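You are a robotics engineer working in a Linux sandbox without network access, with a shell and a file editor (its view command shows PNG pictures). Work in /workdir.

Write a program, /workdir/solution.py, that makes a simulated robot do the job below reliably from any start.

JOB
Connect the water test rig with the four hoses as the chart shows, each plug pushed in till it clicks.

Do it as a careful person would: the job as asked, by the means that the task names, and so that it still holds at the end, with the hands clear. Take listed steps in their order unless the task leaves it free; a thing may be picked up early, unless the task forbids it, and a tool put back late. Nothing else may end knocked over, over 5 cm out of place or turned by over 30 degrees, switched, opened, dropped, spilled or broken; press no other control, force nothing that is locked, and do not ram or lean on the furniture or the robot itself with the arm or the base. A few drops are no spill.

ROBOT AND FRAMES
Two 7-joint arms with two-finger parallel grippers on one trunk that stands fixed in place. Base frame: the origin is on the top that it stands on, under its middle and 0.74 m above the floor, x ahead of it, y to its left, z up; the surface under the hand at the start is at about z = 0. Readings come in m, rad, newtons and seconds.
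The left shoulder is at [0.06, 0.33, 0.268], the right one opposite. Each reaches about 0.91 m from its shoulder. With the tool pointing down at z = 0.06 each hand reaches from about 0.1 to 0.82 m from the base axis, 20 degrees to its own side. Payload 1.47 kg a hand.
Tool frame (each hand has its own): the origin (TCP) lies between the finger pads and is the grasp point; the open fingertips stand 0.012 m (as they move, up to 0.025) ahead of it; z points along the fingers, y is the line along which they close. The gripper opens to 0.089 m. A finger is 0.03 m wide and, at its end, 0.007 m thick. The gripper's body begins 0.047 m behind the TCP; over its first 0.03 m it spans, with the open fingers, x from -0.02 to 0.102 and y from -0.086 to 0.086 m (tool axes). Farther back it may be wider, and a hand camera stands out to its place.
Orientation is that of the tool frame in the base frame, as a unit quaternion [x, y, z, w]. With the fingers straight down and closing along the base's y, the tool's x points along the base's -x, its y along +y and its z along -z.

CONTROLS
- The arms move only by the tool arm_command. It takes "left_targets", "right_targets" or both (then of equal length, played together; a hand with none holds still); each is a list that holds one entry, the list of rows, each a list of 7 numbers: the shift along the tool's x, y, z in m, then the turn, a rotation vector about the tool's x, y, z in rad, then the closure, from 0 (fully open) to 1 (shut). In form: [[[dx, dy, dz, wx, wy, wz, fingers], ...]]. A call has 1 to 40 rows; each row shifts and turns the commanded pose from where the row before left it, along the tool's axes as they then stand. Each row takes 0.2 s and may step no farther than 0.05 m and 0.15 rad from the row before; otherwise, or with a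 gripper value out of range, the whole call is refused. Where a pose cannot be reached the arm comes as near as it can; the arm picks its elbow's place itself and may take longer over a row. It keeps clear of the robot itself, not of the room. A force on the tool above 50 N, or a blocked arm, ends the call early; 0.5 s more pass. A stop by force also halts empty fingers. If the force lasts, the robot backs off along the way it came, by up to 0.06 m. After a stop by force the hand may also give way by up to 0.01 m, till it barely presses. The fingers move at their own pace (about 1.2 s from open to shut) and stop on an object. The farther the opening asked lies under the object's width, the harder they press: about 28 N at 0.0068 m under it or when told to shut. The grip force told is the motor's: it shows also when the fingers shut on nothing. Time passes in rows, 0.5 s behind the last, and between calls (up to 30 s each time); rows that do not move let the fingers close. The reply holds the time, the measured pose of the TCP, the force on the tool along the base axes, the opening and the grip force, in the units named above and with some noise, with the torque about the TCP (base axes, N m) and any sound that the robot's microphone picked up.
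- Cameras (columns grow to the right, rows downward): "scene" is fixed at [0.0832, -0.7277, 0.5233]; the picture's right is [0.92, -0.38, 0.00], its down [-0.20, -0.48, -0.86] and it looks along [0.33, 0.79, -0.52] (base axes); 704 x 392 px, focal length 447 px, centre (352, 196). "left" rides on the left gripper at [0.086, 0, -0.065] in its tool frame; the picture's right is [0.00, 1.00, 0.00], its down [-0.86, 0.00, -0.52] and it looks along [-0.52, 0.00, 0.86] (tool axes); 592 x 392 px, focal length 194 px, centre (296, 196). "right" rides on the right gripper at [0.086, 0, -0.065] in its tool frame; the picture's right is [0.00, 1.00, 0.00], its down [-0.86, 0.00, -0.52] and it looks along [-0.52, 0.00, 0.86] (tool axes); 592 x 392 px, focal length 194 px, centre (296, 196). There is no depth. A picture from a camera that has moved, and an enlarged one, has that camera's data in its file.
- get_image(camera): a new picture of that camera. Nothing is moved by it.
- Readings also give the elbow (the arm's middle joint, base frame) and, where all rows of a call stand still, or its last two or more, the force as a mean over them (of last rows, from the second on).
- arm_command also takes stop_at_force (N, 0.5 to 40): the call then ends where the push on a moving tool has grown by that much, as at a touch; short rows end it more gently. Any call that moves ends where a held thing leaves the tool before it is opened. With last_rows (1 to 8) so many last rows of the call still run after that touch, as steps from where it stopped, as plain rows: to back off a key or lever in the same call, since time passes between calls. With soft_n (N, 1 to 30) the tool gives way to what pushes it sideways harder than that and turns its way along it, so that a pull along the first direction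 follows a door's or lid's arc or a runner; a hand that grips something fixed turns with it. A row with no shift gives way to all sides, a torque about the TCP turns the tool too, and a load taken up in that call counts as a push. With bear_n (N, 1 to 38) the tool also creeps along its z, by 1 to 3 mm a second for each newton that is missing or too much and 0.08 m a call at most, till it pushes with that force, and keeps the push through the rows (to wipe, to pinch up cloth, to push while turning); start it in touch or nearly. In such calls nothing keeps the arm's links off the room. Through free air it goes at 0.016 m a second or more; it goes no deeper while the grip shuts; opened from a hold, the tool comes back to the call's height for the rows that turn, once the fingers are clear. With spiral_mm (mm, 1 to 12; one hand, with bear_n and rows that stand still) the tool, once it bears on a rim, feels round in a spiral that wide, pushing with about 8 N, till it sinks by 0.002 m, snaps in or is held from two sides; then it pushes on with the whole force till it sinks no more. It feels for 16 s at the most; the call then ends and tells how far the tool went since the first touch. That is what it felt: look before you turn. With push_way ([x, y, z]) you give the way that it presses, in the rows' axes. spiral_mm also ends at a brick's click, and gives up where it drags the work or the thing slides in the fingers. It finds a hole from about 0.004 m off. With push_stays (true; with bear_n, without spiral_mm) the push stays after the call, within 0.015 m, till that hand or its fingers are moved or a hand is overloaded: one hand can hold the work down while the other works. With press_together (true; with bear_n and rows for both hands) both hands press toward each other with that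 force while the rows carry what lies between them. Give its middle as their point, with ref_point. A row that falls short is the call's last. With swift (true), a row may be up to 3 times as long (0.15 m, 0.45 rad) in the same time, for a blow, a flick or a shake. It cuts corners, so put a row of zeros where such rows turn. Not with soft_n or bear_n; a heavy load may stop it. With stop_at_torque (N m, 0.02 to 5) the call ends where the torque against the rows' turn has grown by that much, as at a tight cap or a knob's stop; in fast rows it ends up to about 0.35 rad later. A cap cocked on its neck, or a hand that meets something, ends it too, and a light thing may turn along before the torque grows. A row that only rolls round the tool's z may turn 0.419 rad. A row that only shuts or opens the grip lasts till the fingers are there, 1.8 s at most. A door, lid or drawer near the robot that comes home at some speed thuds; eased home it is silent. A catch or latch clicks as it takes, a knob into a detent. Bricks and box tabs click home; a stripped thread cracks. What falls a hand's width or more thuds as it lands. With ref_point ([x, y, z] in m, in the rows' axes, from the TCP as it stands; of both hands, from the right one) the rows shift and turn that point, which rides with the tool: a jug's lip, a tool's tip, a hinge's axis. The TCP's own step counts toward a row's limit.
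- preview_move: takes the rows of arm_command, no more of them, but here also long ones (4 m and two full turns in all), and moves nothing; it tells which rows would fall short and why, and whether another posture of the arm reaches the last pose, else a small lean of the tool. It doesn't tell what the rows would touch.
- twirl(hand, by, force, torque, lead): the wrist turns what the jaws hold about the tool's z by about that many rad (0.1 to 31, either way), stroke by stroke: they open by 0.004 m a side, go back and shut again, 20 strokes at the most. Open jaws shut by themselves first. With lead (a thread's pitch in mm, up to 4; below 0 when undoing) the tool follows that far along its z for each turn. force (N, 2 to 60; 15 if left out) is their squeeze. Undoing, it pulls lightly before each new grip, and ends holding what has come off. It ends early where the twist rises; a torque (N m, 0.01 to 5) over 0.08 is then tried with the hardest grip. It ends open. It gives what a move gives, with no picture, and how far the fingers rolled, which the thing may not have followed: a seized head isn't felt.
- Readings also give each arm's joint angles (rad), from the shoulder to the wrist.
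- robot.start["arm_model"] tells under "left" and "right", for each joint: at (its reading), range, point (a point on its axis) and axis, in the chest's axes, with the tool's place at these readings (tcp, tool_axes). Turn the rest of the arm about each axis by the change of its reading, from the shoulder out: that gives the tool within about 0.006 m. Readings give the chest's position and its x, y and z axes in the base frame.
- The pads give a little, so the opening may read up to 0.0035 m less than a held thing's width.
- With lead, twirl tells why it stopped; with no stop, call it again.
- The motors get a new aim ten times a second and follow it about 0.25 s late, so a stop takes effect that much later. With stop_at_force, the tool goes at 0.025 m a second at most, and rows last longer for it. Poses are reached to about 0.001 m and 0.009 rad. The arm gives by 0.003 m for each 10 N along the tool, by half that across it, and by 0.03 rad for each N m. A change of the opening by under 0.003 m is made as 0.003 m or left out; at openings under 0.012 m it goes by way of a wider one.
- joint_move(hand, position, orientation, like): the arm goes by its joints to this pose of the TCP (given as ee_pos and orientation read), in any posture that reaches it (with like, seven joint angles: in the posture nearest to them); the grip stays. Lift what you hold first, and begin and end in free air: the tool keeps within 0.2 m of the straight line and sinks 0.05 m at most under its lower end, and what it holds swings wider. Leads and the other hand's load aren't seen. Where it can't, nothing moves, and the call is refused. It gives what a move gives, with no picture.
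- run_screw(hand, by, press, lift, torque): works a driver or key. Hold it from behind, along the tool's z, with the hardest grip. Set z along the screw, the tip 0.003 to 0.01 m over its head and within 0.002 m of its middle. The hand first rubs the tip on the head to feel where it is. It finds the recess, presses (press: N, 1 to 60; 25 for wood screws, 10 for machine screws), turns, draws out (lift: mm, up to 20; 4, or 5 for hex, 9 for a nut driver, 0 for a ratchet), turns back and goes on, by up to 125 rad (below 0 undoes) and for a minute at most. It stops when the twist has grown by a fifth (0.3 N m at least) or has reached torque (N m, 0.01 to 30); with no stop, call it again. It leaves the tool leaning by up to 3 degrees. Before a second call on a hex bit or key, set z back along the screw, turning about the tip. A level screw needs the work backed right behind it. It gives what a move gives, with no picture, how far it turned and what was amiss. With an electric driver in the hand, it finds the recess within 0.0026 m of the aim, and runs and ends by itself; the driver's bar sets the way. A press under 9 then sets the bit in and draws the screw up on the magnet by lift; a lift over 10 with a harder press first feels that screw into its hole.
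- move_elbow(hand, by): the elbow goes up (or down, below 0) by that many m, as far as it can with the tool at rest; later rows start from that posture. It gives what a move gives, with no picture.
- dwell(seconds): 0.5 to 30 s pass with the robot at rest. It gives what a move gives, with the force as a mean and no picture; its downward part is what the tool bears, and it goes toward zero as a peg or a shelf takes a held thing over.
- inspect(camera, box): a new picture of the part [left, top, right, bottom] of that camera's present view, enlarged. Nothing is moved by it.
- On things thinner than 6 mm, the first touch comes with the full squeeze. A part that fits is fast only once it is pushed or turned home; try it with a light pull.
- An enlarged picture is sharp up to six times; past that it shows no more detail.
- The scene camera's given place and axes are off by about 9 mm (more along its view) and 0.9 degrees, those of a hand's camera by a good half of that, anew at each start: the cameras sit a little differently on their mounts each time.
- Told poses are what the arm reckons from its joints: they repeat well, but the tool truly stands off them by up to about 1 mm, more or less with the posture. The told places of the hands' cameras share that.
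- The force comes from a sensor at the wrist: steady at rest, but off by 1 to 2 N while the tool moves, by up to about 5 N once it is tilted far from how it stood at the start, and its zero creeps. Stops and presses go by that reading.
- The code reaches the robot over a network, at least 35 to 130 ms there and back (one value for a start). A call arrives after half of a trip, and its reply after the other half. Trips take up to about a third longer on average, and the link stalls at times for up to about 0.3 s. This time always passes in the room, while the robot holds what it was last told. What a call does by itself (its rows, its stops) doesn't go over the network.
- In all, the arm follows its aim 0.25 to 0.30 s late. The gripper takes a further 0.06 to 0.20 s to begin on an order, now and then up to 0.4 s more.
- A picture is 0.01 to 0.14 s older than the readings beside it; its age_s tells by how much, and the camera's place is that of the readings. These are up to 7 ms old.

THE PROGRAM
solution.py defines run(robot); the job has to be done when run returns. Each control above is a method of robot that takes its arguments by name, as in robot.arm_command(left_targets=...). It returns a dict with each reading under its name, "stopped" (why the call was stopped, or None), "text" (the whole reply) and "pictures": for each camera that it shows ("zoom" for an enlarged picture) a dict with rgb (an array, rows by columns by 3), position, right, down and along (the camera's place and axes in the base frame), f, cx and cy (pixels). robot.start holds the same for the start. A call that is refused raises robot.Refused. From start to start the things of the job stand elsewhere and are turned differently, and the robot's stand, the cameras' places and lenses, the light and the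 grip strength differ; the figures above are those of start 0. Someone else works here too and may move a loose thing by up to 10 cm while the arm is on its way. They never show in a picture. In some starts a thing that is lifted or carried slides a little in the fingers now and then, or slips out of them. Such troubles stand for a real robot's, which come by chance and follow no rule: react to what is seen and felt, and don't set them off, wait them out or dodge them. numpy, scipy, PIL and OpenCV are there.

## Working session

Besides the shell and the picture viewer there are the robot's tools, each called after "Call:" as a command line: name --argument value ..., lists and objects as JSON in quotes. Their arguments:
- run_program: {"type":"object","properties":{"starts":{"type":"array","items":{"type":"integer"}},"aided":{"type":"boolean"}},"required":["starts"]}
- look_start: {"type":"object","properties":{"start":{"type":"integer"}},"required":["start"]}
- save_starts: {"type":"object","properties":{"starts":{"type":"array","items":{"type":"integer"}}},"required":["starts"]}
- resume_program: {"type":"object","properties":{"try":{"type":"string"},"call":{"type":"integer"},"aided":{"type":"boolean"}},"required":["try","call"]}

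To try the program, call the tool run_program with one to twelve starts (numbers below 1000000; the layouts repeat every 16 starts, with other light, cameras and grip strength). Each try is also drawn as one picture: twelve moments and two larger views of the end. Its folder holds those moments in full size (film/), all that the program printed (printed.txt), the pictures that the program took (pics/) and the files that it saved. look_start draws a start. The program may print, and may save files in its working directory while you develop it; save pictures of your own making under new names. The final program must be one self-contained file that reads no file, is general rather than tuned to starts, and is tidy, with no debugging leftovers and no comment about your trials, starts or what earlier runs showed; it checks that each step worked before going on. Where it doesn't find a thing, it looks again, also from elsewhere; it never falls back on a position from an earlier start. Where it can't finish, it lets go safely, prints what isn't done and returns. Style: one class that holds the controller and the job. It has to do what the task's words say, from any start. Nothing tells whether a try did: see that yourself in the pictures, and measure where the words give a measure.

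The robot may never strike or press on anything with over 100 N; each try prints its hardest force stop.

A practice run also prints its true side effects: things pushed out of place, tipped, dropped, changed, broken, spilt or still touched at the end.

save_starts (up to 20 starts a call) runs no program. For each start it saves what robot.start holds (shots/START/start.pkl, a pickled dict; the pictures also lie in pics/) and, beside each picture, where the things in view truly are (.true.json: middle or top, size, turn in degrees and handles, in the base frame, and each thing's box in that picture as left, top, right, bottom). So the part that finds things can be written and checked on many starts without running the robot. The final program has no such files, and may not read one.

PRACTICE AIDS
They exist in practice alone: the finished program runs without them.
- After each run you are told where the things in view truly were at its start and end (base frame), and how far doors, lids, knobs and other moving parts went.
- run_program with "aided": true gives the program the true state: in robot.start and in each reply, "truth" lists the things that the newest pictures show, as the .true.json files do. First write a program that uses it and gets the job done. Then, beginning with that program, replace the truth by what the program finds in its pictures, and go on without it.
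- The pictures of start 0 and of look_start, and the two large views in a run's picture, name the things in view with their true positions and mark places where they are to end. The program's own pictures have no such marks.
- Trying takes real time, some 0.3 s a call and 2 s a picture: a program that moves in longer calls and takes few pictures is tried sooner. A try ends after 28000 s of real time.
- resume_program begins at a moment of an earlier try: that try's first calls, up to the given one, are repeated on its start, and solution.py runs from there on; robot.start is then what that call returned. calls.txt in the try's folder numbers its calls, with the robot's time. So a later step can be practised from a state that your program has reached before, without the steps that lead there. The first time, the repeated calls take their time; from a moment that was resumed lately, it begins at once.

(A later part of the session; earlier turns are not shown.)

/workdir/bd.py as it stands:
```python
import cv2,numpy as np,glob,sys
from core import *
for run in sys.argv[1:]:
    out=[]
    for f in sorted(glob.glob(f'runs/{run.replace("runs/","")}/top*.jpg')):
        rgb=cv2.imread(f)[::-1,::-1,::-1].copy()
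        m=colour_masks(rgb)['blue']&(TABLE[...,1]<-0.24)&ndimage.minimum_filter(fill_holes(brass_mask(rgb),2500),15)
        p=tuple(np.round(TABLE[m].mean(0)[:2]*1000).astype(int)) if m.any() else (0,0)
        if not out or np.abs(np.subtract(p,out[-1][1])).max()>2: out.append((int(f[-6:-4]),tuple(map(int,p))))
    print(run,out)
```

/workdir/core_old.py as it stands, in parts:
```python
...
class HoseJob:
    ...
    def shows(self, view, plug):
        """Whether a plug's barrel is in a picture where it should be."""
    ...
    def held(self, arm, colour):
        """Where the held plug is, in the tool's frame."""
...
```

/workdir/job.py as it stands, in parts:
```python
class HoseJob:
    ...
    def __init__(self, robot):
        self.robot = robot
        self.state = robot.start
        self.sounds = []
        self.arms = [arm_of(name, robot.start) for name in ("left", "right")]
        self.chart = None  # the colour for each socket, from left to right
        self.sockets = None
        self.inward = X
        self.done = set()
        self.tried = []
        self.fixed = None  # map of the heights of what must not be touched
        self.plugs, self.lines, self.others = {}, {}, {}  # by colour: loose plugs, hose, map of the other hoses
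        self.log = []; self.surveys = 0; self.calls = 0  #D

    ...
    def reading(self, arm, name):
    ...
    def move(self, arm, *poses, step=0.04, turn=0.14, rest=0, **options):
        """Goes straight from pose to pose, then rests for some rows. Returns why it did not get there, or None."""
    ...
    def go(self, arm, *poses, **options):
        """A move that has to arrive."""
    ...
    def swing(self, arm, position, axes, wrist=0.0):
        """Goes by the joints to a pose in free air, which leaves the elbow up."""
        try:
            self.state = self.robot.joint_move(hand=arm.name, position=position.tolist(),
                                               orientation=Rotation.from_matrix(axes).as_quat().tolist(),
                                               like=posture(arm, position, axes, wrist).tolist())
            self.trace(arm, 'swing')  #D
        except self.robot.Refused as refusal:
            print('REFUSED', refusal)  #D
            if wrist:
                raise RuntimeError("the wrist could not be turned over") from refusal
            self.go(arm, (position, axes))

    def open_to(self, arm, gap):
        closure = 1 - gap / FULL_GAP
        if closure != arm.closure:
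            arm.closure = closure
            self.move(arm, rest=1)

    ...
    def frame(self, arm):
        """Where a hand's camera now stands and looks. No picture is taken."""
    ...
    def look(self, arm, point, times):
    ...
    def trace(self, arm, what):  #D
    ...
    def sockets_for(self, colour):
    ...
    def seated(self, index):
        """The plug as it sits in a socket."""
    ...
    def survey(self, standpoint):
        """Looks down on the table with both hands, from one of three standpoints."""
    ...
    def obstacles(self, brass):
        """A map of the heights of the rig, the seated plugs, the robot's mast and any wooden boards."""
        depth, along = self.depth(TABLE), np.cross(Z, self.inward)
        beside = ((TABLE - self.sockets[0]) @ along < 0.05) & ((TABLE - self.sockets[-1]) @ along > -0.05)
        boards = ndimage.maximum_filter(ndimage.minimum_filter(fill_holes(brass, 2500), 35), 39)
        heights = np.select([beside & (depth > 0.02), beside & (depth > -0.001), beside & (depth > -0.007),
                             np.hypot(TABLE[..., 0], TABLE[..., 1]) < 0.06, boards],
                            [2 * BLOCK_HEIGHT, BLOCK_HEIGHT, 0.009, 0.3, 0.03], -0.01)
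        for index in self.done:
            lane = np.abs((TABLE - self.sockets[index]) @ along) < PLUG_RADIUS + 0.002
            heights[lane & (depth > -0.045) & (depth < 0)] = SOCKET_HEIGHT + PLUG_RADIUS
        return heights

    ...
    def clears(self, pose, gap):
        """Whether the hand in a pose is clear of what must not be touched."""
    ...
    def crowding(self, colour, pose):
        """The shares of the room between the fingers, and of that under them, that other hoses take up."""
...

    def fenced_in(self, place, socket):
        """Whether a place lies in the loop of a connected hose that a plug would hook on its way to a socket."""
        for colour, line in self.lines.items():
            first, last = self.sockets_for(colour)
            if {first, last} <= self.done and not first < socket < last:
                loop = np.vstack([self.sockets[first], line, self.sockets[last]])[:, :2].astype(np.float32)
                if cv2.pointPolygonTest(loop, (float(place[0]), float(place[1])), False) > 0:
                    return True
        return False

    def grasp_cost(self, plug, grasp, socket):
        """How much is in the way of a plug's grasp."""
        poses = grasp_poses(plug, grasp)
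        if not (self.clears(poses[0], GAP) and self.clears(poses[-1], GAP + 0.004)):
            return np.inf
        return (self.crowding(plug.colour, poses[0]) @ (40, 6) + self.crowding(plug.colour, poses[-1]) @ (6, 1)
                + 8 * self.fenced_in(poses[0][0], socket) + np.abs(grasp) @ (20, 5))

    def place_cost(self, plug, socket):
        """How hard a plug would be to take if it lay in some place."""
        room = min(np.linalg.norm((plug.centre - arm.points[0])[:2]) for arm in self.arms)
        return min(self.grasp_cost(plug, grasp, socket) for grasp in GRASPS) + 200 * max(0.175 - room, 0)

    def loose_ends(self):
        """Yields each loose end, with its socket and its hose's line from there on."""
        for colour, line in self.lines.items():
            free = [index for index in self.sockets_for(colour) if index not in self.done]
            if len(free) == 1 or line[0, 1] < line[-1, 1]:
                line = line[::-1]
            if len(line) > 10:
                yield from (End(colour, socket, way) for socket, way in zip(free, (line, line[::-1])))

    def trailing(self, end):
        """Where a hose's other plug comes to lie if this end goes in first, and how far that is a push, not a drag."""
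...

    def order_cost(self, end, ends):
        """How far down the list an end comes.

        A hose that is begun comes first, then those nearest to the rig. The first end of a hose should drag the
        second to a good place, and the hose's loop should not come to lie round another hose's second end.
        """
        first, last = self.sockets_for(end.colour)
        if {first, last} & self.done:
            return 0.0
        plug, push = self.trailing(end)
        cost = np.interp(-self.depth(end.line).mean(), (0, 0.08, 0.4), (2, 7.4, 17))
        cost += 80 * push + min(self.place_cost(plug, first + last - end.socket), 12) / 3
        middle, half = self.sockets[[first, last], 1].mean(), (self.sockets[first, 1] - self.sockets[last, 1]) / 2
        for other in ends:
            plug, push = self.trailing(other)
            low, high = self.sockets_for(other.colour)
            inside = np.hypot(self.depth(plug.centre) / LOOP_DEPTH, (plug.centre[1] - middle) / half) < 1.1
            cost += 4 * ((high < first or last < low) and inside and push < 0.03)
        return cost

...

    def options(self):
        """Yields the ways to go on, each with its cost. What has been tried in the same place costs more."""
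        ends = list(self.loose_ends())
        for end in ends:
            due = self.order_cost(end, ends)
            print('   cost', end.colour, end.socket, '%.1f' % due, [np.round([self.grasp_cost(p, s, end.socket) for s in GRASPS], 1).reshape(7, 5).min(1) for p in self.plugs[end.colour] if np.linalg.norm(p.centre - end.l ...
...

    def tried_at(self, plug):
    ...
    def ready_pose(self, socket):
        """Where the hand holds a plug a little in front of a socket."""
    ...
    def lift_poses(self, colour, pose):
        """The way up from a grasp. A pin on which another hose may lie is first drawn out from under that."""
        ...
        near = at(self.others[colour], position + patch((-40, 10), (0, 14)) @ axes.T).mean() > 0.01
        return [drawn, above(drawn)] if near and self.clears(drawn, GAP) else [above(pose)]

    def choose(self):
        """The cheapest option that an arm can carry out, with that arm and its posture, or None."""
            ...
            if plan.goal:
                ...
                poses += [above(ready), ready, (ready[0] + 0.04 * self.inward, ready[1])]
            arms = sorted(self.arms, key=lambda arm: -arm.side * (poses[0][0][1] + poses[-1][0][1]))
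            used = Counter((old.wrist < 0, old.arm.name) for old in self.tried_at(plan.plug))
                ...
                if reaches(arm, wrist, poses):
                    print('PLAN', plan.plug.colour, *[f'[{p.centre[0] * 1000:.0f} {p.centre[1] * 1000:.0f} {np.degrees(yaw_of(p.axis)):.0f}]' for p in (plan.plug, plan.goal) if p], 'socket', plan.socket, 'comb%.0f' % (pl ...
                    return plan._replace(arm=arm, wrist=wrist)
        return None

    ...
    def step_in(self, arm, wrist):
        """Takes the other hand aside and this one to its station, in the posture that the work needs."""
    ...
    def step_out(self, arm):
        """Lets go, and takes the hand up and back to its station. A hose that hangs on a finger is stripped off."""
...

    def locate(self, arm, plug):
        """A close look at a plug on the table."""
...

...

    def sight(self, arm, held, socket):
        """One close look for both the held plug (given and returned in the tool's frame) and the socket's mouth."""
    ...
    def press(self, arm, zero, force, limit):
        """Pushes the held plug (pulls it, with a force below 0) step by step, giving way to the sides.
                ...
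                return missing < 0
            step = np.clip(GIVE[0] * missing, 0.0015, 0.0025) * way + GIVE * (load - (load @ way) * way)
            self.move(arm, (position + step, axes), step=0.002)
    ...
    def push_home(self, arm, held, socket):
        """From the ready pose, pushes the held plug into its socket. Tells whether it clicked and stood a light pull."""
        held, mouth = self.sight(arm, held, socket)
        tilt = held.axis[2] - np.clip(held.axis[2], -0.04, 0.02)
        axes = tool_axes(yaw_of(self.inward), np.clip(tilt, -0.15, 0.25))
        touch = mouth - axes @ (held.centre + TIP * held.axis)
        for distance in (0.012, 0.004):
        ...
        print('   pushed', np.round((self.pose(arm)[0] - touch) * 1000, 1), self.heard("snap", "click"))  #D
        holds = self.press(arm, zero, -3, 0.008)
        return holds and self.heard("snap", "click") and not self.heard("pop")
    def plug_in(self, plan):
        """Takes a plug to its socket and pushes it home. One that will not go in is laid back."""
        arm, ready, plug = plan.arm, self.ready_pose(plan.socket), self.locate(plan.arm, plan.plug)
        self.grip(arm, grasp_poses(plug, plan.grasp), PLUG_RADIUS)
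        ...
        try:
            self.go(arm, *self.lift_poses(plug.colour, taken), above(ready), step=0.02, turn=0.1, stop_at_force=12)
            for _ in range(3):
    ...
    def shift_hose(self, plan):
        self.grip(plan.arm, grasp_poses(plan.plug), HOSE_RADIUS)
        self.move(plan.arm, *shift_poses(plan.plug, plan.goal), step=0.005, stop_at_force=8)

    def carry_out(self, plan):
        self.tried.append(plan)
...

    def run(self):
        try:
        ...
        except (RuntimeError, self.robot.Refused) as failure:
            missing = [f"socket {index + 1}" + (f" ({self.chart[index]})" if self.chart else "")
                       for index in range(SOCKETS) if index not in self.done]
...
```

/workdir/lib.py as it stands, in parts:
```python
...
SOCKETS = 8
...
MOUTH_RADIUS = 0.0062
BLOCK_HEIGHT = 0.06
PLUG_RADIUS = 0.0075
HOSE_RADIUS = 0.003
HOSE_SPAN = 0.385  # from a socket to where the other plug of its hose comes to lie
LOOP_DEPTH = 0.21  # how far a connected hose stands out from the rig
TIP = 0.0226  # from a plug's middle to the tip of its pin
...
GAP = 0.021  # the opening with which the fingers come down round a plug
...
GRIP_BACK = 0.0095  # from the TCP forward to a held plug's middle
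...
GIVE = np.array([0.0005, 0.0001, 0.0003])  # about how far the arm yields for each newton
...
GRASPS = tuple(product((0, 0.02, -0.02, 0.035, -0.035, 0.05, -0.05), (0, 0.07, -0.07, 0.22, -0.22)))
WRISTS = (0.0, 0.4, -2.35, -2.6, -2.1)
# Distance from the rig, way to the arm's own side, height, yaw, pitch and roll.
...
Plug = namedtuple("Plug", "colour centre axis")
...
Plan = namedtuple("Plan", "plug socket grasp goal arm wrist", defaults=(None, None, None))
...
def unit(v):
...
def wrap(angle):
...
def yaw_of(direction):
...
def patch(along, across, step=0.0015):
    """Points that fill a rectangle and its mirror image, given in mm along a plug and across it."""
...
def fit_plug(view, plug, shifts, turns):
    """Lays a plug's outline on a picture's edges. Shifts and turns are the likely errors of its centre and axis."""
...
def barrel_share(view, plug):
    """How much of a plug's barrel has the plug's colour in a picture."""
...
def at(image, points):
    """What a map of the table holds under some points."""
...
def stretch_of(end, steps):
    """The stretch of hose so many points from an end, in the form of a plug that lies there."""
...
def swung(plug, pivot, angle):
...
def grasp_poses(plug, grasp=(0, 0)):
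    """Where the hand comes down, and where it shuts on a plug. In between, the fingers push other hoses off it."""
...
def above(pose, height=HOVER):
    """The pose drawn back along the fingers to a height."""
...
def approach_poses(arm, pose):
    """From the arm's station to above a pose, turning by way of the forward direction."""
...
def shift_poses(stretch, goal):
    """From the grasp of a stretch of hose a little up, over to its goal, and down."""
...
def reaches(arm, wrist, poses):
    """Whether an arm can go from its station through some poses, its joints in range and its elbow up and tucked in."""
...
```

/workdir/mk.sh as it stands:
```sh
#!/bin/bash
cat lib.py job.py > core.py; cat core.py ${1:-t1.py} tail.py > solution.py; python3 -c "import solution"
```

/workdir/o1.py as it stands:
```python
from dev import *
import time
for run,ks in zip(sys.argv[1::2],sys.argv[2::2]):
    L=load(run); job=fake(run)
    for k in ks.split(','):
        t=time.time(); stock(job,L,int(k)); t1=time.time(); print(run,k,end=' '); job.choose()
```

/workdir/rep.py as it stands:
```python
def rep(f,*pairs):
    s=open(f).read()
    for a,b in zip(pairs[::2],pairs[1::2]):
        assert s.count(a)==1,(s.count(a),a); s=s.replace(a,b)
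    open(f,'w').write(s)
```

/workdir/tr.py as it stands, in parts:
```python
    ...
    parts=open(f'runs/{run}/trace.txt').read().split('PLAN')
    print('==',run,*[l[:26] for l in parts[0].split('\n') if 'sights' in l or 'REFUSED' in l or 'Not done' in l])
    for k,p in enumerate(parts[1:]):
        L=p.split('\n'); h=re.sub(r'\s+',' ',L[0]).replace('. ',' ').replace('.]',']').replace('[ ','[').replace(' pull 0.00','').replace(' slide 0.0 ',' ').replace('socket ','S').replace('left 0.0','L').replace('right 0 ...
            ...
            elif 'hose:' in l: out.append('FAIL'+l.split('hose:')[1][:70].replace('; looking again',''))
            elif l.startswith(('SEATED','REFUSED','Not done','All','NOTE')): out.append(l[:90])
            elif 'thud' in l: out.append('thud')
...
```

View /workdir/v/a.png

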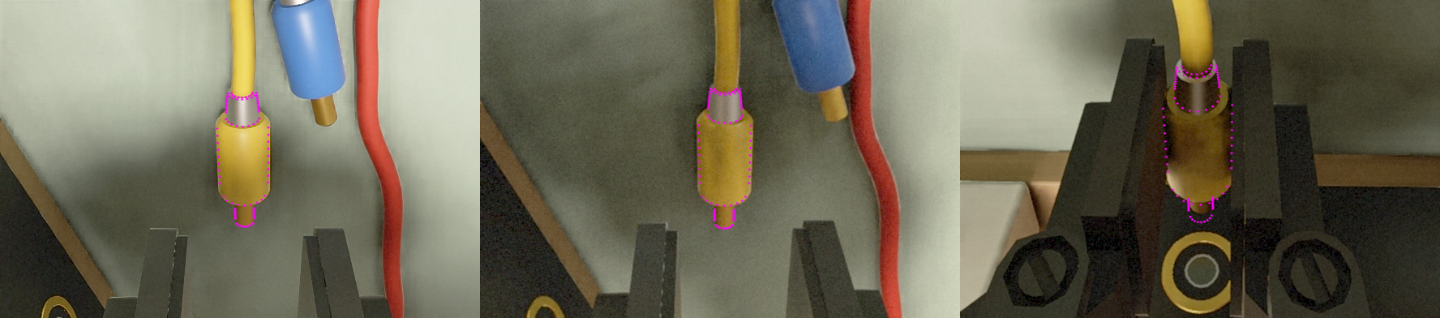

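```bash
cd /workdir && cp job.py job_v3.py && cp lib.py lib_v3.py && python3 - <<'EOF'
from rep import rep
def between(f,a,b,new):
    s=open(f).read(); i=s.index(a); j=s.index(b,i); open(f,'w').write(s[:i]+new+s[j:])
rep('lib.py','BLOCK_HEIGHT = 0.06\n','BLOCK_HEIGHT = 0.06\nBOARD_HEIGHT = 0.03\n')
rep('job.py','0.009, 0.3, 0.03], -0.01)','0.009, 0.3, BOARD_HEIGHT], -0.01)',
'np.clip(GIVE[0] * missing, 0.0015, 0.0025)','np.clip(GIVE[0] * missing, 0.001, 0.0025)','self.press(arm, zero, -3, 0.008)','self.press(arm, zero, -2, 0.008)')
between('job.py',"            self.trace(arm, 'swing')  #D",'    def open_to','''            self.trace(arm, 'swing')  #D
            if not self.state["stopped"]:
                return
        except self.robot.Refused:
            import sys; print('REFUSED', sys.exc_info()[1])  #D
            pass
        if wrist:
            raise RuntimeError("the wrist could not be turned over")
        self.go(arm, (position, axes))

''')
between('job.py','    def fenced_in','    def place_cost','''    def fenced_in(self, place, socket):
        """The cost of a place in the loop of a connected hose that a plug would hook on its way to a socket."""
        cost = 0.0
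        for colour, line in self.lines.items():
            first, last = self.sockets_for(colour)
            if {first, last} <= self.done and not first < socket < last:
                loop = np.vstack([self.sockets[first], line, self.sockets[last]])[:, :2].astype(np.float32)
                if cv2.pointPolygonTest(loop, (float(place[0]), float(place[1])), False) > 0:
                    cost = max(cost, 6 + 60 * abs(place[1] - self.sockets[np.clip(socket, first, last), 1]))
        return cost

    def anchored(self, colour):
        return bool(self.done.intersection(self.sockets_for(colour)))

    def rams(self, colour, push):
        """Whether a loose hose that is pushed along would run its leading plug into a board."""
        line = self.lines[colour]
        line = line if (line[0] - line[-1]) @ push > 0 else line[::-1]
        way = line[0] + TIP * unit(line[0] - line[3]) + np.linspace(0.2, 1, 12)[:, None, None] * push
        return not self.anchored(colour) and np.any(at(self.fixed, way + patch((-15, 15), (0, 6), 0.006)) == BOARD_HEIGHT)

    def grasp_cost(self, plug, grasp, socket):
        """How much is in the way of a plug's grasp."""
        first, last = grasp_poses(plug, grasp)
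        if not (self.clears(first, GAP) and self.clears(last, GAP + 0.004)):
            return np.inf
        return (self.crowding(plug.colour, first) @ (40, 6) + self.crowding(plug.colour, last) @ (6, 1)
                + self.fenced_in(first[0], socket) + np.abs(grasp) @ (20, 5))

''')
between('job.py','''        first, last = self.sockets_for(end.colour)
        if {first, last} & self.done:''','    def options','''        if self.anchored(end.colour):
            return 0.0
        first, last = self.sockets_for(end.colour)
        plug, push = self.trailing(end)
        cost = (np.interp(-self.depth(end.line).mean(), (0, 0.08, 0.4), (2, 7.4, 17)) + 20 * push + 80 * max(push - 0.04, 0)
                + min(self.place_cost(plug, first + last - end.socket), 12) / 3)
        middle, half = self.sockets[[first, last], 1].mean(), (self.sockets[first, 1] - self.sockets[last, 1]) / 2
        for other in ends:
            plug, push = self.trailing(other)
            low, high = self.sockets_for(other.colour)
            inside = np.hypot(self.depth(plug.centre) / LOOP_DEPTH, (plug.centre[1] - middle) / half) < 1.1
            if (high < first or last < low) and inside and push < 0.03:
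                cost += 1 + 60 * abs(plug.centre[1] - self.sockets[np.clip(low, first, last), 1])
        return cost

    def shifts(self, end):
        """Yields the ways to shift a hose so that its plug comes free, each with its cost.

        The hose is drawn back along itself by some centimetres, and swung about its other end, away from the rig.
        """
        anchored, pivot = self.anchored(end.colour), end.line[-1]
        stretches = [stretch_of(end, steps) for steps in range(5, len(end.line) - 7)]
        for steps, swing in HELD_SHIFTS if anchored else FREE_SHIFTS:
            if steps + 3 >= len(end.line):
                continue
            angle = swing * np.sign(end.line[0, 1] - pivot[1])
            plug = swung(stretch_of(end, steps), pivot, angle)
            spring = 10 * anchored * max(plug.axis @ self.inward - 0.25, 0)
            cost = 2.5 + 0.08 * steps + 2 * swing + self.place_cost(plug, end.socket) + spring
            for number, stretch in enumerate(stretches[:14] if anchored or swing else stretches):
                goal = swung(stretch._replace(centre=stretch.centre - 0.01 * steps * stretch.axis), pivot, angle)
                start, _, finish = shift_poses(stretch, goal)
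                if (self.clears(grasp_poses(stretch)[0], GAP + 0.004) and self.clears(finish, GAP + 0.01)
                        and not self.rams(end.colour, -0.01 * steps * stretch.axis)):
                    passed = [((start[0] + finish[0]) / 2, start[1]), finish]
                    yield (cost + (0.06 if anchored or swing else 0.01) * number + self.crowding(end.colour, start) @ (40, 40)
                           + sum(self.crowding(end.colour, pose) @ (3, 3) for pose in passed),
                           Plan(stretch, end.socket, (0, 0), goal))

''')
rep('lib.py','WRISTS = (','''# The ways to shift a hose that is plugged in at one end, and one that is not: centimetres drawn, and angle swung.
HELD_SHIFTS = tuple(product((0, 4, 8), (0, 0.15, 0.3)))[1:]
FREE_SHIFTS = ((4, 0), (7, 0), (10, 0), (13, 0), (0, 0.12), (4, 0.12))
WRISTS = (''')
rep('job.py','''        return [drawn, above(drawn)] if near and self.clears(drawn, GAP) else [above(pose)]
''','''        if near and self.clears(drawn, GAP) and not self.rams(colour, drawn[0] - position):
            return [drawn, above(drawn)]
        return [above(pose)]

    def assign(self, plan, poses):
        """The plan with an arm and a posture that reach all its poses, or None."""
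        arms = sorted(self.arms, key=lambda arm: -arm.side * (poses[0][0][1] + poses[-1][0][1]))
        used = Counter((old.wrist < 0, old.arm.name) for old in self.tried_at(plan.plug))
        for wrist, arm in sorted(product(WRISTS, arms), key=lambda way: used[way[0] < 0, way[1].name]):
            if reaches(arm, wrist, poses):
                return plan._replace(arm=arm, wrist=wrist)
        return None
''')
s=open('job.py').read(); i=s.index('            arms = sorted(',s.index('def choose')); j=s.index("                    print('PLAN'")
s=s[:i]+'''            plan = self.assign(plan, poses)
            if plan:
                arm, wrist = plan.arm, plan.wrist  #D
'''+s[j+4:].replace("                    return plan._replace(arm=arm, wrist=wrist)\n","                return plan\n",1)
open('job.py','w').write(s)
between('job.py','    def locate','    def sight','''    def locate(self, arm, plug, doubt):
        """A close look at a plug on the table, which may have moved along itself. Also tells how much of it shows."""
        view, across = self.look(arm, plug.centre, 4), np.cross(Z, plug.axis)
        seen = fit_plug(view, plug, np.array([doubt * plug.axis, 0.002 * across, 0.002 * Z]),
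                        np.array([0.08 * across, 0.05 * Z]))
        self.log[-1].update(guess=tuple(plug), fit=tuple(seen))  #D
        print('   table fit', np.round((seen.centre - plug.centre) * 1000, 1), 'yaw %.1f tilt %.1f score %.2f share %.2f' % (np.degrees(wrap(yaw_of(seen.axis) - yaw_of(plug.axis))), np.degrees(seen.axis[2]), fit_plug.score, barrel_share(view, seen)))  #D
        return seen, barrel_share(view, seen)

    def check_grip(self, arm, radius):
        if abs(self.reading(arm, "finger_gap") - 2 * radius) > 0.002:
            raise RuntimeError("the fingers do not hold what they should")

    def come_down(self, arm, pose):
        """Lowers the hand gently to a pose, as far as the fingers get."""
        self.go(arm, above(pose, pose[0][2] + 0.044), step=0.01)
        self.move(arm, pose, step=0.004, stop_at_force=6)

    def slide_to(self, arm, pose):
        self.move(arm, above(pose, self.pose(arm)[0][2] + 0.0005), step=0.005, stop_at_force=8)

    def grip(self, arm, pose, radius):
        """Settles the fingers round a plug or a hose and shuts them on it."""
        self.move(arm, pose, step=0.002, stop_at_force=6)
        print('   down', np.round((self.pose(arm)[0] - pose[0]) * 1000, 1))  #D
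        if np.linalg.norm(self.pose(arm)[0] - pose[0]) > 0.011:
            raise RuntimeError("the fingers did not get down")
        self.open_to(arm, 0.0)
        self.check_grip(arm, radius)

    def pick_up(self, plan):
        """Grips a plug on the table, and returns it in the tool's frame."""
        arm, (plug, share) = plan.arm, self.locate(plan.arm, plan.plug, 0.0025)
        if share < 0.6:
            raise RuntimeError("the plug is not where it was")
        first, last = grasp_poses(plug, plan.grasp)
        self.come_down(arm, first)
        if plan.grasp[0]:
            self.slide_to(arm, last)
            dragged = (self.locate(arm, plug, 0.005)[0].centre - plug.centre) @ last[1][:, 0]
            print('NOTE dragged %.1f' % (dragged * 1000))  #D
            if abs(dragged) > 0.003:
                last = last[0] + dragged * last[1][:, 0], last[1]
                self.slide_to(arm, last)
        self.grip(arm, last, PLUG_RADIUS)
        depth = self.pose(arm)[0][2] - max(plug.centre[2] - 0.002, PLUG_RADIUS)
        return Plug(plug.colour, depth * Z - GRIP_BACK * X, -X)

''')
rep('job.py','''        held, mouth = self.sight(arm, held, socket)
''','''        held, mouth = self.sight(arm, held, socket)
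        if held.centre[0] > -0.005:
            raise RuntimeError("the plug is held too near its pin")
''')
between('job.py','        arm, ready, plug = plan.arm','        try:','''        arm, ready, held = plan.arm, self.ready_pose(plan.socket), self.pick_up(plan)
        taken = self.pose(arm)
''')
rep('job.py','self.lift_poses(plug.colour, taken), above(ready), step=0.02, turn=0.1, stop_at_force=12)','self.lift_poses(held.colour, taken), above(ready), step=0.02, turn=0.1, stop_at_force=7)',
'''        self.grip(plan.arm, grasp_poses(plan.plug), HOSE_RADIUS)
''','''        pose = grasp_poses(plan.plug)[0]
        self.come_down(plan.arm, pose)
        self.grip(plan.arm, pose, HOSE_RADIUS)
''','step=0.005, stop_at_force=8)\n\n    def carry_out','step=0.005, stop_at_force=7)\n\n    def carry_out')
between('job.py','    def carry_out','    def run(','''    def firm_up(self, plan):
        """Presses a seated plug once more: a tug on its hose may have drawn it out a little."""
        pose = grasp_poses(plan.plug)[0]
        self.come_down(plan.arm, pose)
        zero = self.reading(plan.arm, "contact_force")
        self.grip(plan.arm, pose, PLUG_RADIUS)
        p0 = self.pose(plan.arm)[0]; f0 = self.reading(plan.arm, "contact_force") - zero; self.sounds.clear()  #D
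        self.press(plan.arm, zero, 20, 0.01)
        self.press(plan.arm, zero, -0.1, 0.003)
        print('NOTE firm %.1f Fy %.0f' % ((self.pose(plan.arm)[0] - p0)[0] * 1000, f0[1]), *self.sounds)  #D
        self.firm.add(plan.socket)

    def carry_out(self, plan, work):
        self.tried.append(plan)
        try:
            self.step_in(plan.arm, plan.wrist)
            self.go(plan.arm, *approach_poses(plan.arm, grasp_poses(plan.plug, plan.grasp)[0]), rest=1)
            work(plan)
        except RuntimeError as failure:
            print(f"{plan.plug.colour} hose: {failure}; looking again")
        self.step_out(plan.arm)

    def connect_all(self):
        idle = 0
        while True:
            self.survey(idle)
            if len(self.done & self.firm) == SOCKETS:
                return
            if idle > 4 or len(self.tried) >= 7 * SOCKETS:
                raise RuntimeError("no further plug could be pushed home")
            plan = self.choose()
            idle = 0 if plan else idle + 1
            if plan:
                self.firm.clear()
                self.carry_out(plan, self.shift_hose if plan.goal else self.plug_in)
            elif len(self.done) == SOCKETS:
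                for socket in sorted(self.done - self.firm):
                    plan = self.assign(Plan(self.seated(socket), socket, (0, 0)), grasp_poses(self.seated(socket)))
                    if plan:
                        self.carry_out(plan, self.firm_up)

''')
rep('job.py','        self.done = set()\n','        self.done, self.firm = set(), set()  # the sockets whose plugs have clicked, and have had a last press\n',
'if index not in self.done]\n            print(f"Not done: {failure}. Without a plug, counted from the left:','if index not in sure]\n            print(f"Not done: {failure}. Not connected, counted from the left:',
'            missing = [','            sure = self.firm if len(self.done) == SOCKETS else self.done\n            missing = [')
rep('tr.py',"out.append(l[:90])","out.append(l[:90].replace('NOTE ','').replace('All eight plugs are in as the chart shows.','ALL').replace('firm ','').replace(' Fy ','/'))","re.search(r'\\[.*?\\] tilt \\S+',l)[0]).replace(' tilt ','t')","'%.0f,%.0f'%tuple(map(float,re.search(r'\\[(.*?)\\] tilt',l)[1].split()[::2])))","l[:26] for l in parts[0].split('\\n') if 'sights' in l or","l[:60] for l in parts[0].split('\\n') if")
EOF
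./mk.sh && time python3 o1.py 026_start39 0,3,9 026_start36 0,4 026_start38 3 026_start40 2 020_start34 0 020_start33 0 026_start37 2| grep PLAN
```

```text
PLAN yellow [302 -155 -99] socket 6 comb20  R cost 7.3 call 0
PLAN blue [275 230 87] socket 0   L cost 13.2 call 0
PLAN red [246 -56 83] [190 -89 100] socket 5   L cost 11.5 call 0
PLAN yellow [278 -307 -102] socket 6   R cost 12.7 call 0
PLAN blue [302 186 68] socket 0   L cost 14.8 call 0
PLAN blue [284 144 88] socket 0   L cost 15.5 call 0
PLAN blue [220 232 88] socket 0   Lf cost 12.6 call 0
PLAN blue [266 146 97] socket 0   L cost 12.0 call 0
PLAN yellow [331 -249 -92] socket 6  lean0.07 R cost 8.7 call 0
PLAN red [180 -253 -99] socket 7  lean-0.22 Rf cost 11.2 call 0
real	0m31.403s
user	0m31.109s
sys	0m0.561s
```

```bash
cd /workdir && cat >> rep.py <<'EOF'
def between(f,a,b,new):
    s=open(f).read(); i=s.index(a); j=s.index(b,i); open(f,'w').write(s[:i]+new+s[j:])
EOF
python3 - <<'EOF'
from rep import *
between('job.py','        first, last = self.sockets_for(end.colour)\n        plug, push = self.trailing(end)','    def shifts','''        plug, push = self.trailing(end)
        return (np.interp(-self.depth(end.line).mean(), (0, 0.08, 0.4), (2, 7.4, 17)) + 20 * push + 80 * max(push - 0.04, 0)
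                + min(self.place_cost(plug, sum(self.sockets_for(end.colour)) - end.socket), 12) / 3
                + sum(max(self.fencing(end, other) - self.fencing(other, end), 0) for other in ends))

''')
rep('job.py','    def order_cost(','''    def fencing(self, end, other):
        """How badly one hose's loop would lie round the plug that trails behind another hose's end."""
        (first, last), (low, high) = self.sockets_for(end.colour), self.sockets_for(other.colour)
        (left, right), (plug, push) = self.sockets[[first, last], 1], self.trailing(other)
        radius = np.hypot(self.depth(plug.centre) / LOOP_DEPTH, (2 * plug.centre[1] - left - right) / (left - right))
        if (high < first or last < low) and radius < 1.1 and push < 0.03:
            return 1 + 60 * abs(plug.centre[1] - (left if high < first else right))
        return 0.0

    def order_cost(''')
EOF
./mk.sh && python3 o1.py 026_start39 0,3 026_start36 0,4 026_start38 0,3 026_start40 0,2 020_start34 0 020_start33 0 026_start37 0,2| grep PLAN
```

```text
PLAN yellow [302 -155 -99] socket 6 comb20  R cost 7.3 call 0
PLAN red [342 -283 -55] socket 7  lean0.22 Rf cost 9.6 call 0
PLAN red [180 -232 -108] socket 7  lean0.07 Rf cost 11.5 call 0
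PLAN red [182 -230 -101] socket 7   Rf cost 12.0 call 0
PLAN yellow [308 -211 -94] socket 6   R cost 6.0 call 0
PLAN red [280 184 -93] [288 314 -93] socket 7   Lf cost 13.7 call 0
PLAN yellow [284 -59 -86] socket 6  lean0.07 R cost 6.0 call 0
PLAN red [103 -47 -103] socket 7 comb50 lean-0.22 R cost 12.5 call 0
PLAN red [164 -219 -101] socket 7   Rf cost 10.2 call 0
PLAN yellow [331 -249 -92] socket 6  lean0.07 R cost 8.7 call 0
PLAN yellow [239 -208 -108] socket 6   R cost 7.5 call 0
PLAN red [180 -253 -99] socket 7  lean-0.22 Rf cost 11.2 call 0
```

Call:
run_program --starts '[41,42,43,44,45,46,47]'

```text
start 41: the program ran to its end; ended at 1558 s after 1044 calls; force stops 0; side effects: none; picture: runs/028_start41/film.png
truly, at the start (base frame, m): blue hose middle [0.308, -0.046, 0.004]; blue hose plug middle [0.273, 0.176, 0.008], turned -169.0 degrees; blue hose plug middle [0.344, -0.268, 0.008], turned 14.0 degrees; green hose middle [0.19, 0.055, 0.006]; green hose plug middle [0.176, 0.277, 0.007], turned 178.0 degrees; green hose plug middle [0.253, -0.158, 0.007], turned -149.0 degrees; yellow hose middle [0.328, 0.072, 0.004]; yellow hose plug middle [0.308, 0.295, 0.008], turned -173.0 degrees; yellow hose plug middle [0.347, -0.152, 0.008], turned 10.0 degrees; red hose middle [0.216, 0.033, 0.004]; red hose plug middle [0.255, 0.253, 0.008], turned -4.0 degrees; red hose plug middle [0.159, -0.184, 0.008], turned -5.0 degrees; hose chart middle [0.603, -0.06, 0.133], turned -86.0 degrees; blue button middle [0.243, -0.37, 0.019], turned -90.0 degrees; display module middle [0.307, -0.397, 0.015], turned -90.0 degrees; red button middle [0.243, -0.415, 0.019], turned -90.0 degrees
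truly, at the end (base frame, m): blue hose middle [0.263, 0.15, 0.019]; blue hose plug middle [0.365, 0.272, 0.038], turned 154.0 degrees; blue hose plug middle [0.365, 0.028, 0.038], turned -92.0 degrees; green hose middle [0.257, 0.078, 0.026]; green hose plug middle [0.365, 0.188, 0.038], turned 90.0 degrees; green hose plug middle [0.365, -0.032, 0.038], turned -90.0 degrees; yellow hose middle [0.273, -0.044, 0.024]; yellow hose plug middle [0.365, 0.102, 0.038], turned -90.0 degrees; yellow hose plug middle [0.365, -0.188, 0.038], turned 92.0 degrees; red hose middle [0.252, -0.182, 0.02]; red hose plug middle [0.365, -0.108, 0.038], turned 96.0 degrees; red hose plug middle [0.365, -0.258, 0.038], turned 135.0 degrees; hose chart middle [0.603, -0.06, 0.133], turned -86.0 degrees; blue button middle [0.243, -0.37, 0.019], turned -90.0 degrees; display module middle [0.307, -0.397, 0.015], turned -90.0 degrees; red button middle [0.243, -0.415, 0.019], turned -90.0 degrees

start 42: the program ran to its end; ended at 1208 s after 736 calls; force stops 0; side effects: none; picture: runs/028_start42/film.png
truly, at the start (base frame, m): blue hose middle [0.239, 0.027, 0.004]; blue hose plug middle [0.24, 0.251, 0.008], turned -178.0 degrees; blue hose plug middle [0.237, -0.198, 0.008], turned 4.0 degrees; green hose middle [0.128, 0.033, 0.004]; green hose plug middle [0.158, 0.255, 0.008], turned 174.0 degrees; green hose plug middle [0.098, -0.19, 0.008], turned 171.0 degrees; yellow hose middle [0.286, 0.004, 0.004]; yellow hose plug middle [0.283, 0.228, 0.008], turned -177.0 degrees; yellow hose plug middle [0.289, -0.221, 0.008], turned 5.0 degrees; red hose middle [0.205, 0.082, 0.004]; red hose plug middle [0.208, 0.306, 0.008], turned -30.0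 degrees; red hose plug middle [0.203, -0.143, 0.008], turned 4.0 degrees; hose chart middle [0.547, 0.075, 0.133], turned -89.0 degrees; display module middle [0.257, -0.397, 0.015], turned -90.0 degrees; blue button middle [0.193, -0.37, 0.019], turned -90.0 degrees
truly, at the end (base frame, m): blue hose middle [0.217, 0.135, 0.02]; blue hose plug middle [0.315, 0.271, 0.038], turned 96.0 degrees; blue hose plug middle [0.313, 0.028, 0.038], turned -93.0 degrees; green hose middle [0.125, 0.095, 0.013]; green hose plug middle [0.315, 0.188, 0.038], turned -20.0 degrees; green hose plug middle [-0.014, -0.074, 0.008], turned 151.0 degrees; yellow hose middle [0.224, -0.037, 0.025]; yellow hose plug middle [0.314, 0.102, 0.038], turned 94.0 degrees; yellow hose plug middle [0.315, -0.187, 0.038], turned 93.0 degrees; red hose middle [0.201, -0.18, 0.019]; red hose plug middle [0.315, -0.108, 0.038], turned 95.0 degrees; red hose plug middle [0.315, -0.258, 0.038], turned -140.0 degrees; hose chart middle [0.547, 0.075, 0.133], turned -89.0 degrees; blue button middle [0.193, -0.37, 0.019], turned -90.0 degrees; display module middle [0.257, -0.397, 0.015], turned -90.0 degrees; red button middle [0.193, -0.415, 0.019], turned -90.0 degrees

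start 43: the program ran to its end; ended at 1085 s after 705 calls; force stops 0; side effects: none; picture: runs/028_start43/film.png
truly, at the start (base frame, m): blue hose middle [0.301, -0.089, 0.004]; blue hose plug middle [0.278, 0.135, 0.008], turned -172.0 degrees; blue hose plug middle [0.325, -0.312, 0.008], turned 10.0 degrees; green hose middle [0.154, -0.048, 0.004]; green hose plug middle [0.132, -0.271, 0.008], turned 173.0 degrees; yellow hose middle [0.333, -0.014, 0.004]; yellow hose plug middle [0.328, 0.21, 0.008], turned -177.0 degrees; yellow hose plug middle [0.337, -0.239, 0.008], turned 6.0 degrees; red hose middle [0.207, -0.096, 0.004]; red hose plug middle [0.217, 0.128, 0.008], turned -21.0 degrees; red hose plug middle [0.196, -0.32, 0.008], turned 1.0 degrees; hose chart middle [0.592, -0.013, 0.133], turned -89.0 degrees; display module middle [0.307, -0.447, 0.015], turned -90.0 degrees; blue button middle [0.243, -0.42, 0.019], turned -90.0 degrees; panel key rack middle [0.271, -0.465, 0.004], turned -90.0 degrees; red button middle [0.243, -0.465, 0.019], turned -90.0 degrees
truly, at the end (base frame, m): blue hose middle [0.263, 0.1, 0.02]; blue hose plug middle [0.365, 0.222, 0.038], turned -121.0 degrees; blue hose plug middle [0.365, -0.022, 0.038], turned -93.0 degrees; green hose middle [0.258, 0.028, 0.021]; green hose plug middle [0.365, 0.138, 0.038], turned -158.0 degrees; green hose plug middle [0.365, -0.082, 0.038], turned -93.0 degrees; yellow hose middle [0.274, -0.094, 0.021]; yellow hose plug middle [0.365, 0.052, 0.038], turned -92.0 degrees; yellow hose plug middle [0.365, -0.238, 0.038], turned 91.0 degrees; red hose middle [0.252, -0.232, 0.02]; red hose plug middle [0.365, -0.158, 0.038], turned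 94.0 degrees; red hose plug middle [0.365, -0.308, 0.038], turned 133.0 degrees; hose chart middle [0.592, -0.013, 0.133], turned -89.0 degrees; blue button middle [0.243, -0.42, 0.019], turned -90.0 degrees

start 44: the program ran to its end; ended at 1156 s after 799 calls; force stops 0; side effects: none; picture: runs/028_start44/film.png
truly, at the start (base frame, m): blue hose middle [0.34, -0.097, 0.006]; blue hose plug middle [0.283, 0.117, 0.008], turned -163.0 degrees; blue hose plug middle [0.345, -0.32, 0.007], turned 175.0 degrees; green hose middle [0.209, -0.111, 0.004]; green hose plug middle [0.161, 0.108, 0.008], turned -166.0 degrees; green hose plug middle [0.257, -0.331, 0.008], turned -169.0 degrees; yellow hose middle [0.327, 0.008, 0.007]; yellow hose plug middle [0.351, 0.231, 0.007], turned 174.0 degrees; yellow hose plug middle [0.306, -0.216, 0.007], turned 179.0 degrees; red hose middle [0.278, -0.075, 0.004]; red hose plug middle [0.249, 0.147, 0.008], turned 1.0 degrees; red hose plug middle [0.306, -0.298, 0.008], turned 12.0 degrees; hose chart middle [0.598, -0.035, 0.133], turned -89.0 degrees; display module middle [0.307, -0.447, 0.015], turned -90.0 degrees; blue button middle [0.243, -0.42, 0.019], turned -90.0 degrees; panel key rack middle [0.271, -0.465, 0.004], turned -90.0 degrees
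truly, at the end (base frame, m): blue hose middle [0.264, 0.101, 0.026]; blue hose plug middle [0.365, 0.222, 0.038], turned -85.0 degrees; blue hose plug middle [0.365, -0.022, 0.038], turned 87.0 degrees; green hose middle [0.257, 0.029, 0.027]; green hose plug middle [0.365, 0.138, 0.038], turned 87.0 degrees; green hose plug middle [0.365, -0.082, 0.038], turned -92.0 degrees; yellow hose middle [0.273, -0.095, 0.022]; yellow hose plug middle [0.365, 0.052, 0.038], turned 95.0 degrees; yellow hose plug middle [0.365, -0.238, 0.038], turned -94.0 degrees; red hose middle [0.252, -0.232, 0.02]; red hose plug middle [0.365, -0.158, 0.038], turned 91.0 degrees; red hose plug middle [0.365, -0.308, 0.038], turned -162.0 degrees; hose chart middle [0.598, -0.035, 0.133], turned -89.0 degrees; blue button middle [0.243, -0.42, 0.019], turned -90.0 degrees

start 45: the program ran to its end; ended at 1435 s after 868 calls; force stops 0; side effects: none; picture: runs/028_start45/film.png
truly, at the start (base frame, m): blue hose middle [0.275, -0.038, 0.004]; blue hose plug middle [0.268, 0.186, 0.008], turned -176.0 degrees; blue hose plug middle [0.281, -0.263, 0.008], turned 6.0 degrees; green hose middle [0.162, -0.025, 0.004]; green hose plug middle [0.204, -0.246, 0.008], turned -171.0 degrees; yellow hose middle [0.336, -0.034, 0.006]; yellow hose plug middle [0.357, 0.189, 0.007], turned -7.0 degrees; yellow hose plug middle [0.337, -0.258, 0.007], turned 4.0 degrees; red hose middle [0.315, 0.126, 0.004]; red hose plug middle [0.287, 0.349, 0.008], turned -165.0 degrees; red hose plug middle [0.35, -0.096, 0.008], turned 13.0 degrees; hose chart middle [0.601, 0.03, 0.133], turned -87.0 degrees; blue button middle [0.243, -0.37, 0.019], turned -90.0 degrees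; display module middle [0.307, -0.397, 0.015], turned -90.0 degrees; red button middle [0.243, -0.415, 0.019], turned -90.0 degrees; panel key rack middle [0.271, -0.415, 0.004], turned -90.0 degrees
truly, at the end (base frame, m): blue hose middle [0.263, 0.145, 0.022]; blue hose plug middle [0.365, 0.272, 0.038], turned 105.0 degrees; blue hose plug middle [0.365, 0.028, 0.038], turned -93.0 degrees; green hose middle [0.258, 0.077, 0.022]; green hose plug middle [0.365, 0.188, 0.038], turned 95.0 degrees; green hose plug middle [0.365, -0.032, 0.038], turned -92.0 degrees; yellow hose middle [0.274, -0.044, 0.021]; yellow hose plug middle [0.365, 0.102, 0.038], turned -90.0 degrees; yellow hose plug middle [0.365, -0.188, 0.038], turned 91.0 degrees; red hose middle [0.252, -0.173, 0.021]; red hose plug middle [0.365, -0.108, 0.038], turned -113.0 degrees; red hose plug middle [0.365, -0.258, 0.038], turned -99.0 degrees; blue button middle [0.243, -0.37, 0.019], turned -90.0 degrees; display module middle [0.307, -0.397, 0.015], turned -90.0 degrees; hose chart middle [0.601, 0.03, 0.133], turned -87.0 degrees; red button middle [0.243, -0.415, 0.019], turned -90.0 degrees

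start 46: the program ran to its end; ended at 945 s after 629 calls; force stops 0; side effects: none; picture: runs/028_start46/film.png
truly, at the start (base frame, m): blue hose middle [0.274, 0.045, 0.004]; blue hose plug middle [0.259, 0.269, 0.008], turned -174.0 degrees; blue hose plug middle [0.29, -0.179, 0.008], turned 9.0 degrees; green hose middle [0.155, 0.003, 0.004]; green hose plug middle [0.206, 0.221, 0.008], turned 168.0 degrees; yellow hose middle [0.337, 0.019, 0.004]; yellow hose plug middle [0.324, 0.243, 0.008], turned -175.0 degrees; yellow hose plug middle [0.35, -0.206, 0.008], turned 8.0 degrees; red hose middle [0.214, -0.104, 0.005]; red hose plug middle [0.269, -0.322, 0.007], turned 14.0 degrees; hose chart middle [0.596, 0.013, 0.133], turned -90.0 degrees; display module middle [0.307, -0.447, 0.015], turned -90.0 degrees; blue button middle [0.243, -0.42, 0.019], turned -90.0 degrees; panel key rack middle [0.271, -0.465, 0.004], turned -90.0 degrees; red button middle [0.243, -0.465, 0.019], turned -90.0 degrees; buzzer middle [0.307, -0.51, 0.014], turned -90.0 degrees
truly, at the end (base frame, m): blue hose middle [0.263, 0.099, 0.02]; blue hose plug middle [0.365, 0.222, 0.038], turned 110.0 degrees; blue hose plug middle [0.365, -0.022, 0.038], turned -90.0 degrees; green hose middle [0.258, 0.029, 0.02]; green hose plug middle [0.365, 0.138, 0.038], turned 163.0 degrees; green hose plug middle [0.365, -0.082, 0.038], turned -98.0 degrees; yellow hose middle [0.275, -0.095, 0.018]; yellow hose plug middle [0.365, 0.052, 0.038], turned 93.0 degrees; yellow hose plug middle [0.365, -0.238, 0.038], turned 90.0 degrees; red hose middle [0.252, -0.232, 0.02]; red hose plug middle [0.365, -0.158, 0.038], turned -90.0 degrees;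 red hose plug middle [0.365, -0.308, 0.038], turned 95.0 degrees; hose chart middle [0.596, 0.013, 0.133], turned -90.0 degrees; blue button middle [0.243, -0.42, 0.019], turned -90.0 degrees

start 47: the program ran to its end; ended at 966 s after 646 calls; force stops 0; side effects: none; picture: runs/028_start47/film.png
truly, at the start (base frame, m): blue hose middle [0.286, -0.008, 0.004]; blue hose plug middle [0.277, 0.216, 0.008], turned -175.0 degrees; blue hose plug middle [0.296, -0.233, 0.008], turned 7.0 degrees; green hose middle [0.2, -0.143, 0.004]; green hose plug middle [0.159, 0.077, 0.008], turned -168.0 degrees; green hose plug middle [0.24, -0.364, 0.008], turned -171.0 degrees; yellow hose middle [0.33, 0.057, 0.004]; yellow hose plug middle [0.319, 0.281, 0.008], turned -175.0 degrees; yellow hose plug middle [0.341, -0.167, 0.008], turned 7.0 degrees; red hose middle [0.205, -0.014, 0.004]; red hose plug middle [0.167, 0.207, 0.008], turned 0.0 degrees; red hose plug middle [0.243, -0.236, 0.008], turned 14.0 degrees; hose chart middle [0.6, 0.027, 0.133], turned -88.0 degrees; blue button middle [0.243, -0.42, 0.019], turned -90.0 degrees; display module middle [0.307, -0.447, 0.015], turned -90.0 degrees; red button middle [0.243, -0.465, 0.019], turned -90.0 degrees
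truly, at the end (base frame, m): blue hose middle [0.263, 0.099, 0.02]; blue hose plug middle [0.365, 0.222, 0.038], turned -144.0 degrees; blue hose plug middle [0.365, -0.022, 0.038], turned -91.0 degrees; green hose middle [0.258, 0.028, 0.021]; green hose plug middle [0.365, 0.138, 0.038], turned 114.0 degrees; green hose plug middle [0.365, -0.082, 0.038], turned -92.0 degrees; yellow hose middle [0.274, -0.095, 0.021]; yellow hose plug middle [0.365, 0.052, 0.038], turned -92.0 degrees; yellow hose plug middle [0.365, -0.238, 0.038], turned 92.0 degrees; red hose middle [0.252, -0.233, 0.02]; red hose plug middle [0.365, -0.158, 0.038], turned 91.0 degrees; red hose plug middle [0.365, -0.308, 0.038], turned 96.0 degrees; hose chart middle [0.6, 0.027, 0.133], turned -88.0 degrees; blue button middle [0.243, -0.42, 0.019], turned -90.0 degrees
```

```bash
cd /workdir && python3 tr.py runs/028*; python3 bd.py runs/028*
```

```text
== 028_start41
0 yellow [346 -151 -85] S6 lean0.22 R c7.3 @92 down-1,0,4 FAIL the fingers do not hold what they should
1 yellow [346 -152 -85] S6 comb-20 lean0.22 Rf c7.5 @112 dragged 2.4 h-11,23 f6.9 p12.4
2 yellow [299 165 66] S2 L c0.3 @156 down1,-0,4 h-10,25 f9.6 p12.1 NOCLICK h-10,25 f9.5 p12.4 NOCLICK h-10,25 f9.8 p12.4 NOCLICK FAIL the plug did not go in
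3 yellow [297 163 66] S2 comb-20 R c0.9 @275 dragged -4.9 h-6,20 f9.7 p12. NOCLICK h-5,20 f8.9 p11.5 NOCLICK h-6,20 f9.6 p12.2 NOCLICK FAIL the plug did not go in
4 yellow [295 160 67] S2 lean0.07 Lf c1.5 @410 h-9,19 f7.2 p9.8 NOCLICK h-9,19 f7.1 p9.8 NOCLICK h-9,19 f6.6 p9.4 NOCLICK FAIL the plug did not go in
5 yellow [294 158 66] S2 lean-0.07 Rf c2.2 @529 h-10,19 f6.8 p12.4
6 red [159 -183 -103] S7 Rf c9.8 @574 h-11,18 f6.2 p11.7
7 red [217 105 83] S5 L c0.4 @617 h-10,19 f6.9 p13.1
8 blue [260 173 102] S0 L c11.0 @662 h-11,20 f7.2 p12.7
9 blue [257 -83 -73] S3 lean-0.22 R c3.3 @706 h-12,22 f7.2 p13.1
10 green [190 126 101] S1 L c11.4 @749 h-10,19 f6.9 p12.6
11 green [196 -99 -90] [155 -77 -99] S4 R c2.9 @791
12 green [145 -144 -95] S4 R c0.0 @811 h-12,18 f6.6 p13.1 -0.1/2 0.3/2 0.3/1 0.1/0 0.2/0 0.0/2 0.1/1 0.2/-1 ALL
== 028_start42
0 yellow [289 -219 -89] S6 lean0.22 Rf c5.9 @96 h-11,23 f6.8 p12.8
1 yellow [268 167 64] S2 L c1.0 @138 down0,-1,5 h-10,23 f6.9 p12.9
2 blue [245 249 86] S0 Lf c12.9 @181 h-12,19 f7.9 p13.5
3 blue [236 -96 -79] S3 R c0.0 @224 h-11,19 f7.1 p13.
4 green [127 78 89] [125 -52 89] S1 L c23.8 @265
5 green [104 126 100] S1 L c20.7 @285 h-10,17 f5.8 p11.9
6 red [196 -14 -97] [167 29 -103] S7 R c27.2 @326 down1,1,5 FAIL the fingers do not hold what they should
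7 red [205 -15 -98] [166 -12 -105] S7 Rf c21.0 @345 caught [ 3.7 -0.6 -2.1]
8 red [169 -137 -93] S7 R c10.5 @370 h-11,18 f0.8 spiral [ 7.  -1.2  0.6] p12.2
9 red [190 98 75] S5 comb50 L c2.6 @410 dragged 2.8 down0,0,4 FAIL the fingers do not hold what they should
10 red [198 111 85] S5 comb50 lean-0.22 R c5.4 @432 dragged -14.8 down9,-22,-0 FAIL the fingers did not get down
11 red [208 110 80] S5 comb50 lean-0.22 Rf c9.6 @454 dragged -13.7 down1,-1,2 FAIL the fingers do not hold what they should
12 red [217 115 81] S5 L c12.4 @479 down0,-0,6 FAIL stopped in row 13 (left hand): the force on the tool changed by as mu
13 red [215 113 81] S5 lean-0.07 Lf c13.0 @502 FAIL stopped in row 12 (left hand): the force on the tool changed by as mu
14 red [211 109 82] S5 lean0.07 Rf c13.9 @527 FAIL stopped in row 11 (right hand): the force on the tool changed by as m
15 red [184 -72 92] [157 -87 101] S5 L c14.2 @552 down0,-0,5 FAIL the fingers do not hold what they should
16 red [176 -73 96] [149 -90 104] S5 Rf c7.5 @571
17 red [186 85 71] S5 comb50 lean-0.07 R c3.5 @593 FAIL the plug is not where it was
18 red [186 85 71] S5 comb35 Rf c4.2 @609 FAIL the plug is not where it was REFUSED it found no way there; nothing moved
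19 red [157 -26 74] [123 -46 83] S5 L c4.6 @627
runs/028_start41 [(0, (242, -373))]
runs/028_start42 [(0, (191, -374))]
runs/028_start43 [(0, (242, -422)), (11, (241, -425))]
runs/028_start44 [(0, (242, -421))]
runs/028_start45 [(0, (241, -373))]
runs/028_start46 [(0, (242, -424))]
runs/028_start47 [(0, (241, -425))]Traceback (most recent call last):
  File "/workdir/tr.py", line 12, in <module>
    elif 'pushed' in l: out.append('p'+l.split('[')[1].split()[0]+('' if 'True' in l else ' NOCLICK'))
                                       ~~~~~~~~~~~~^^^
IndexError: list index out of range
```

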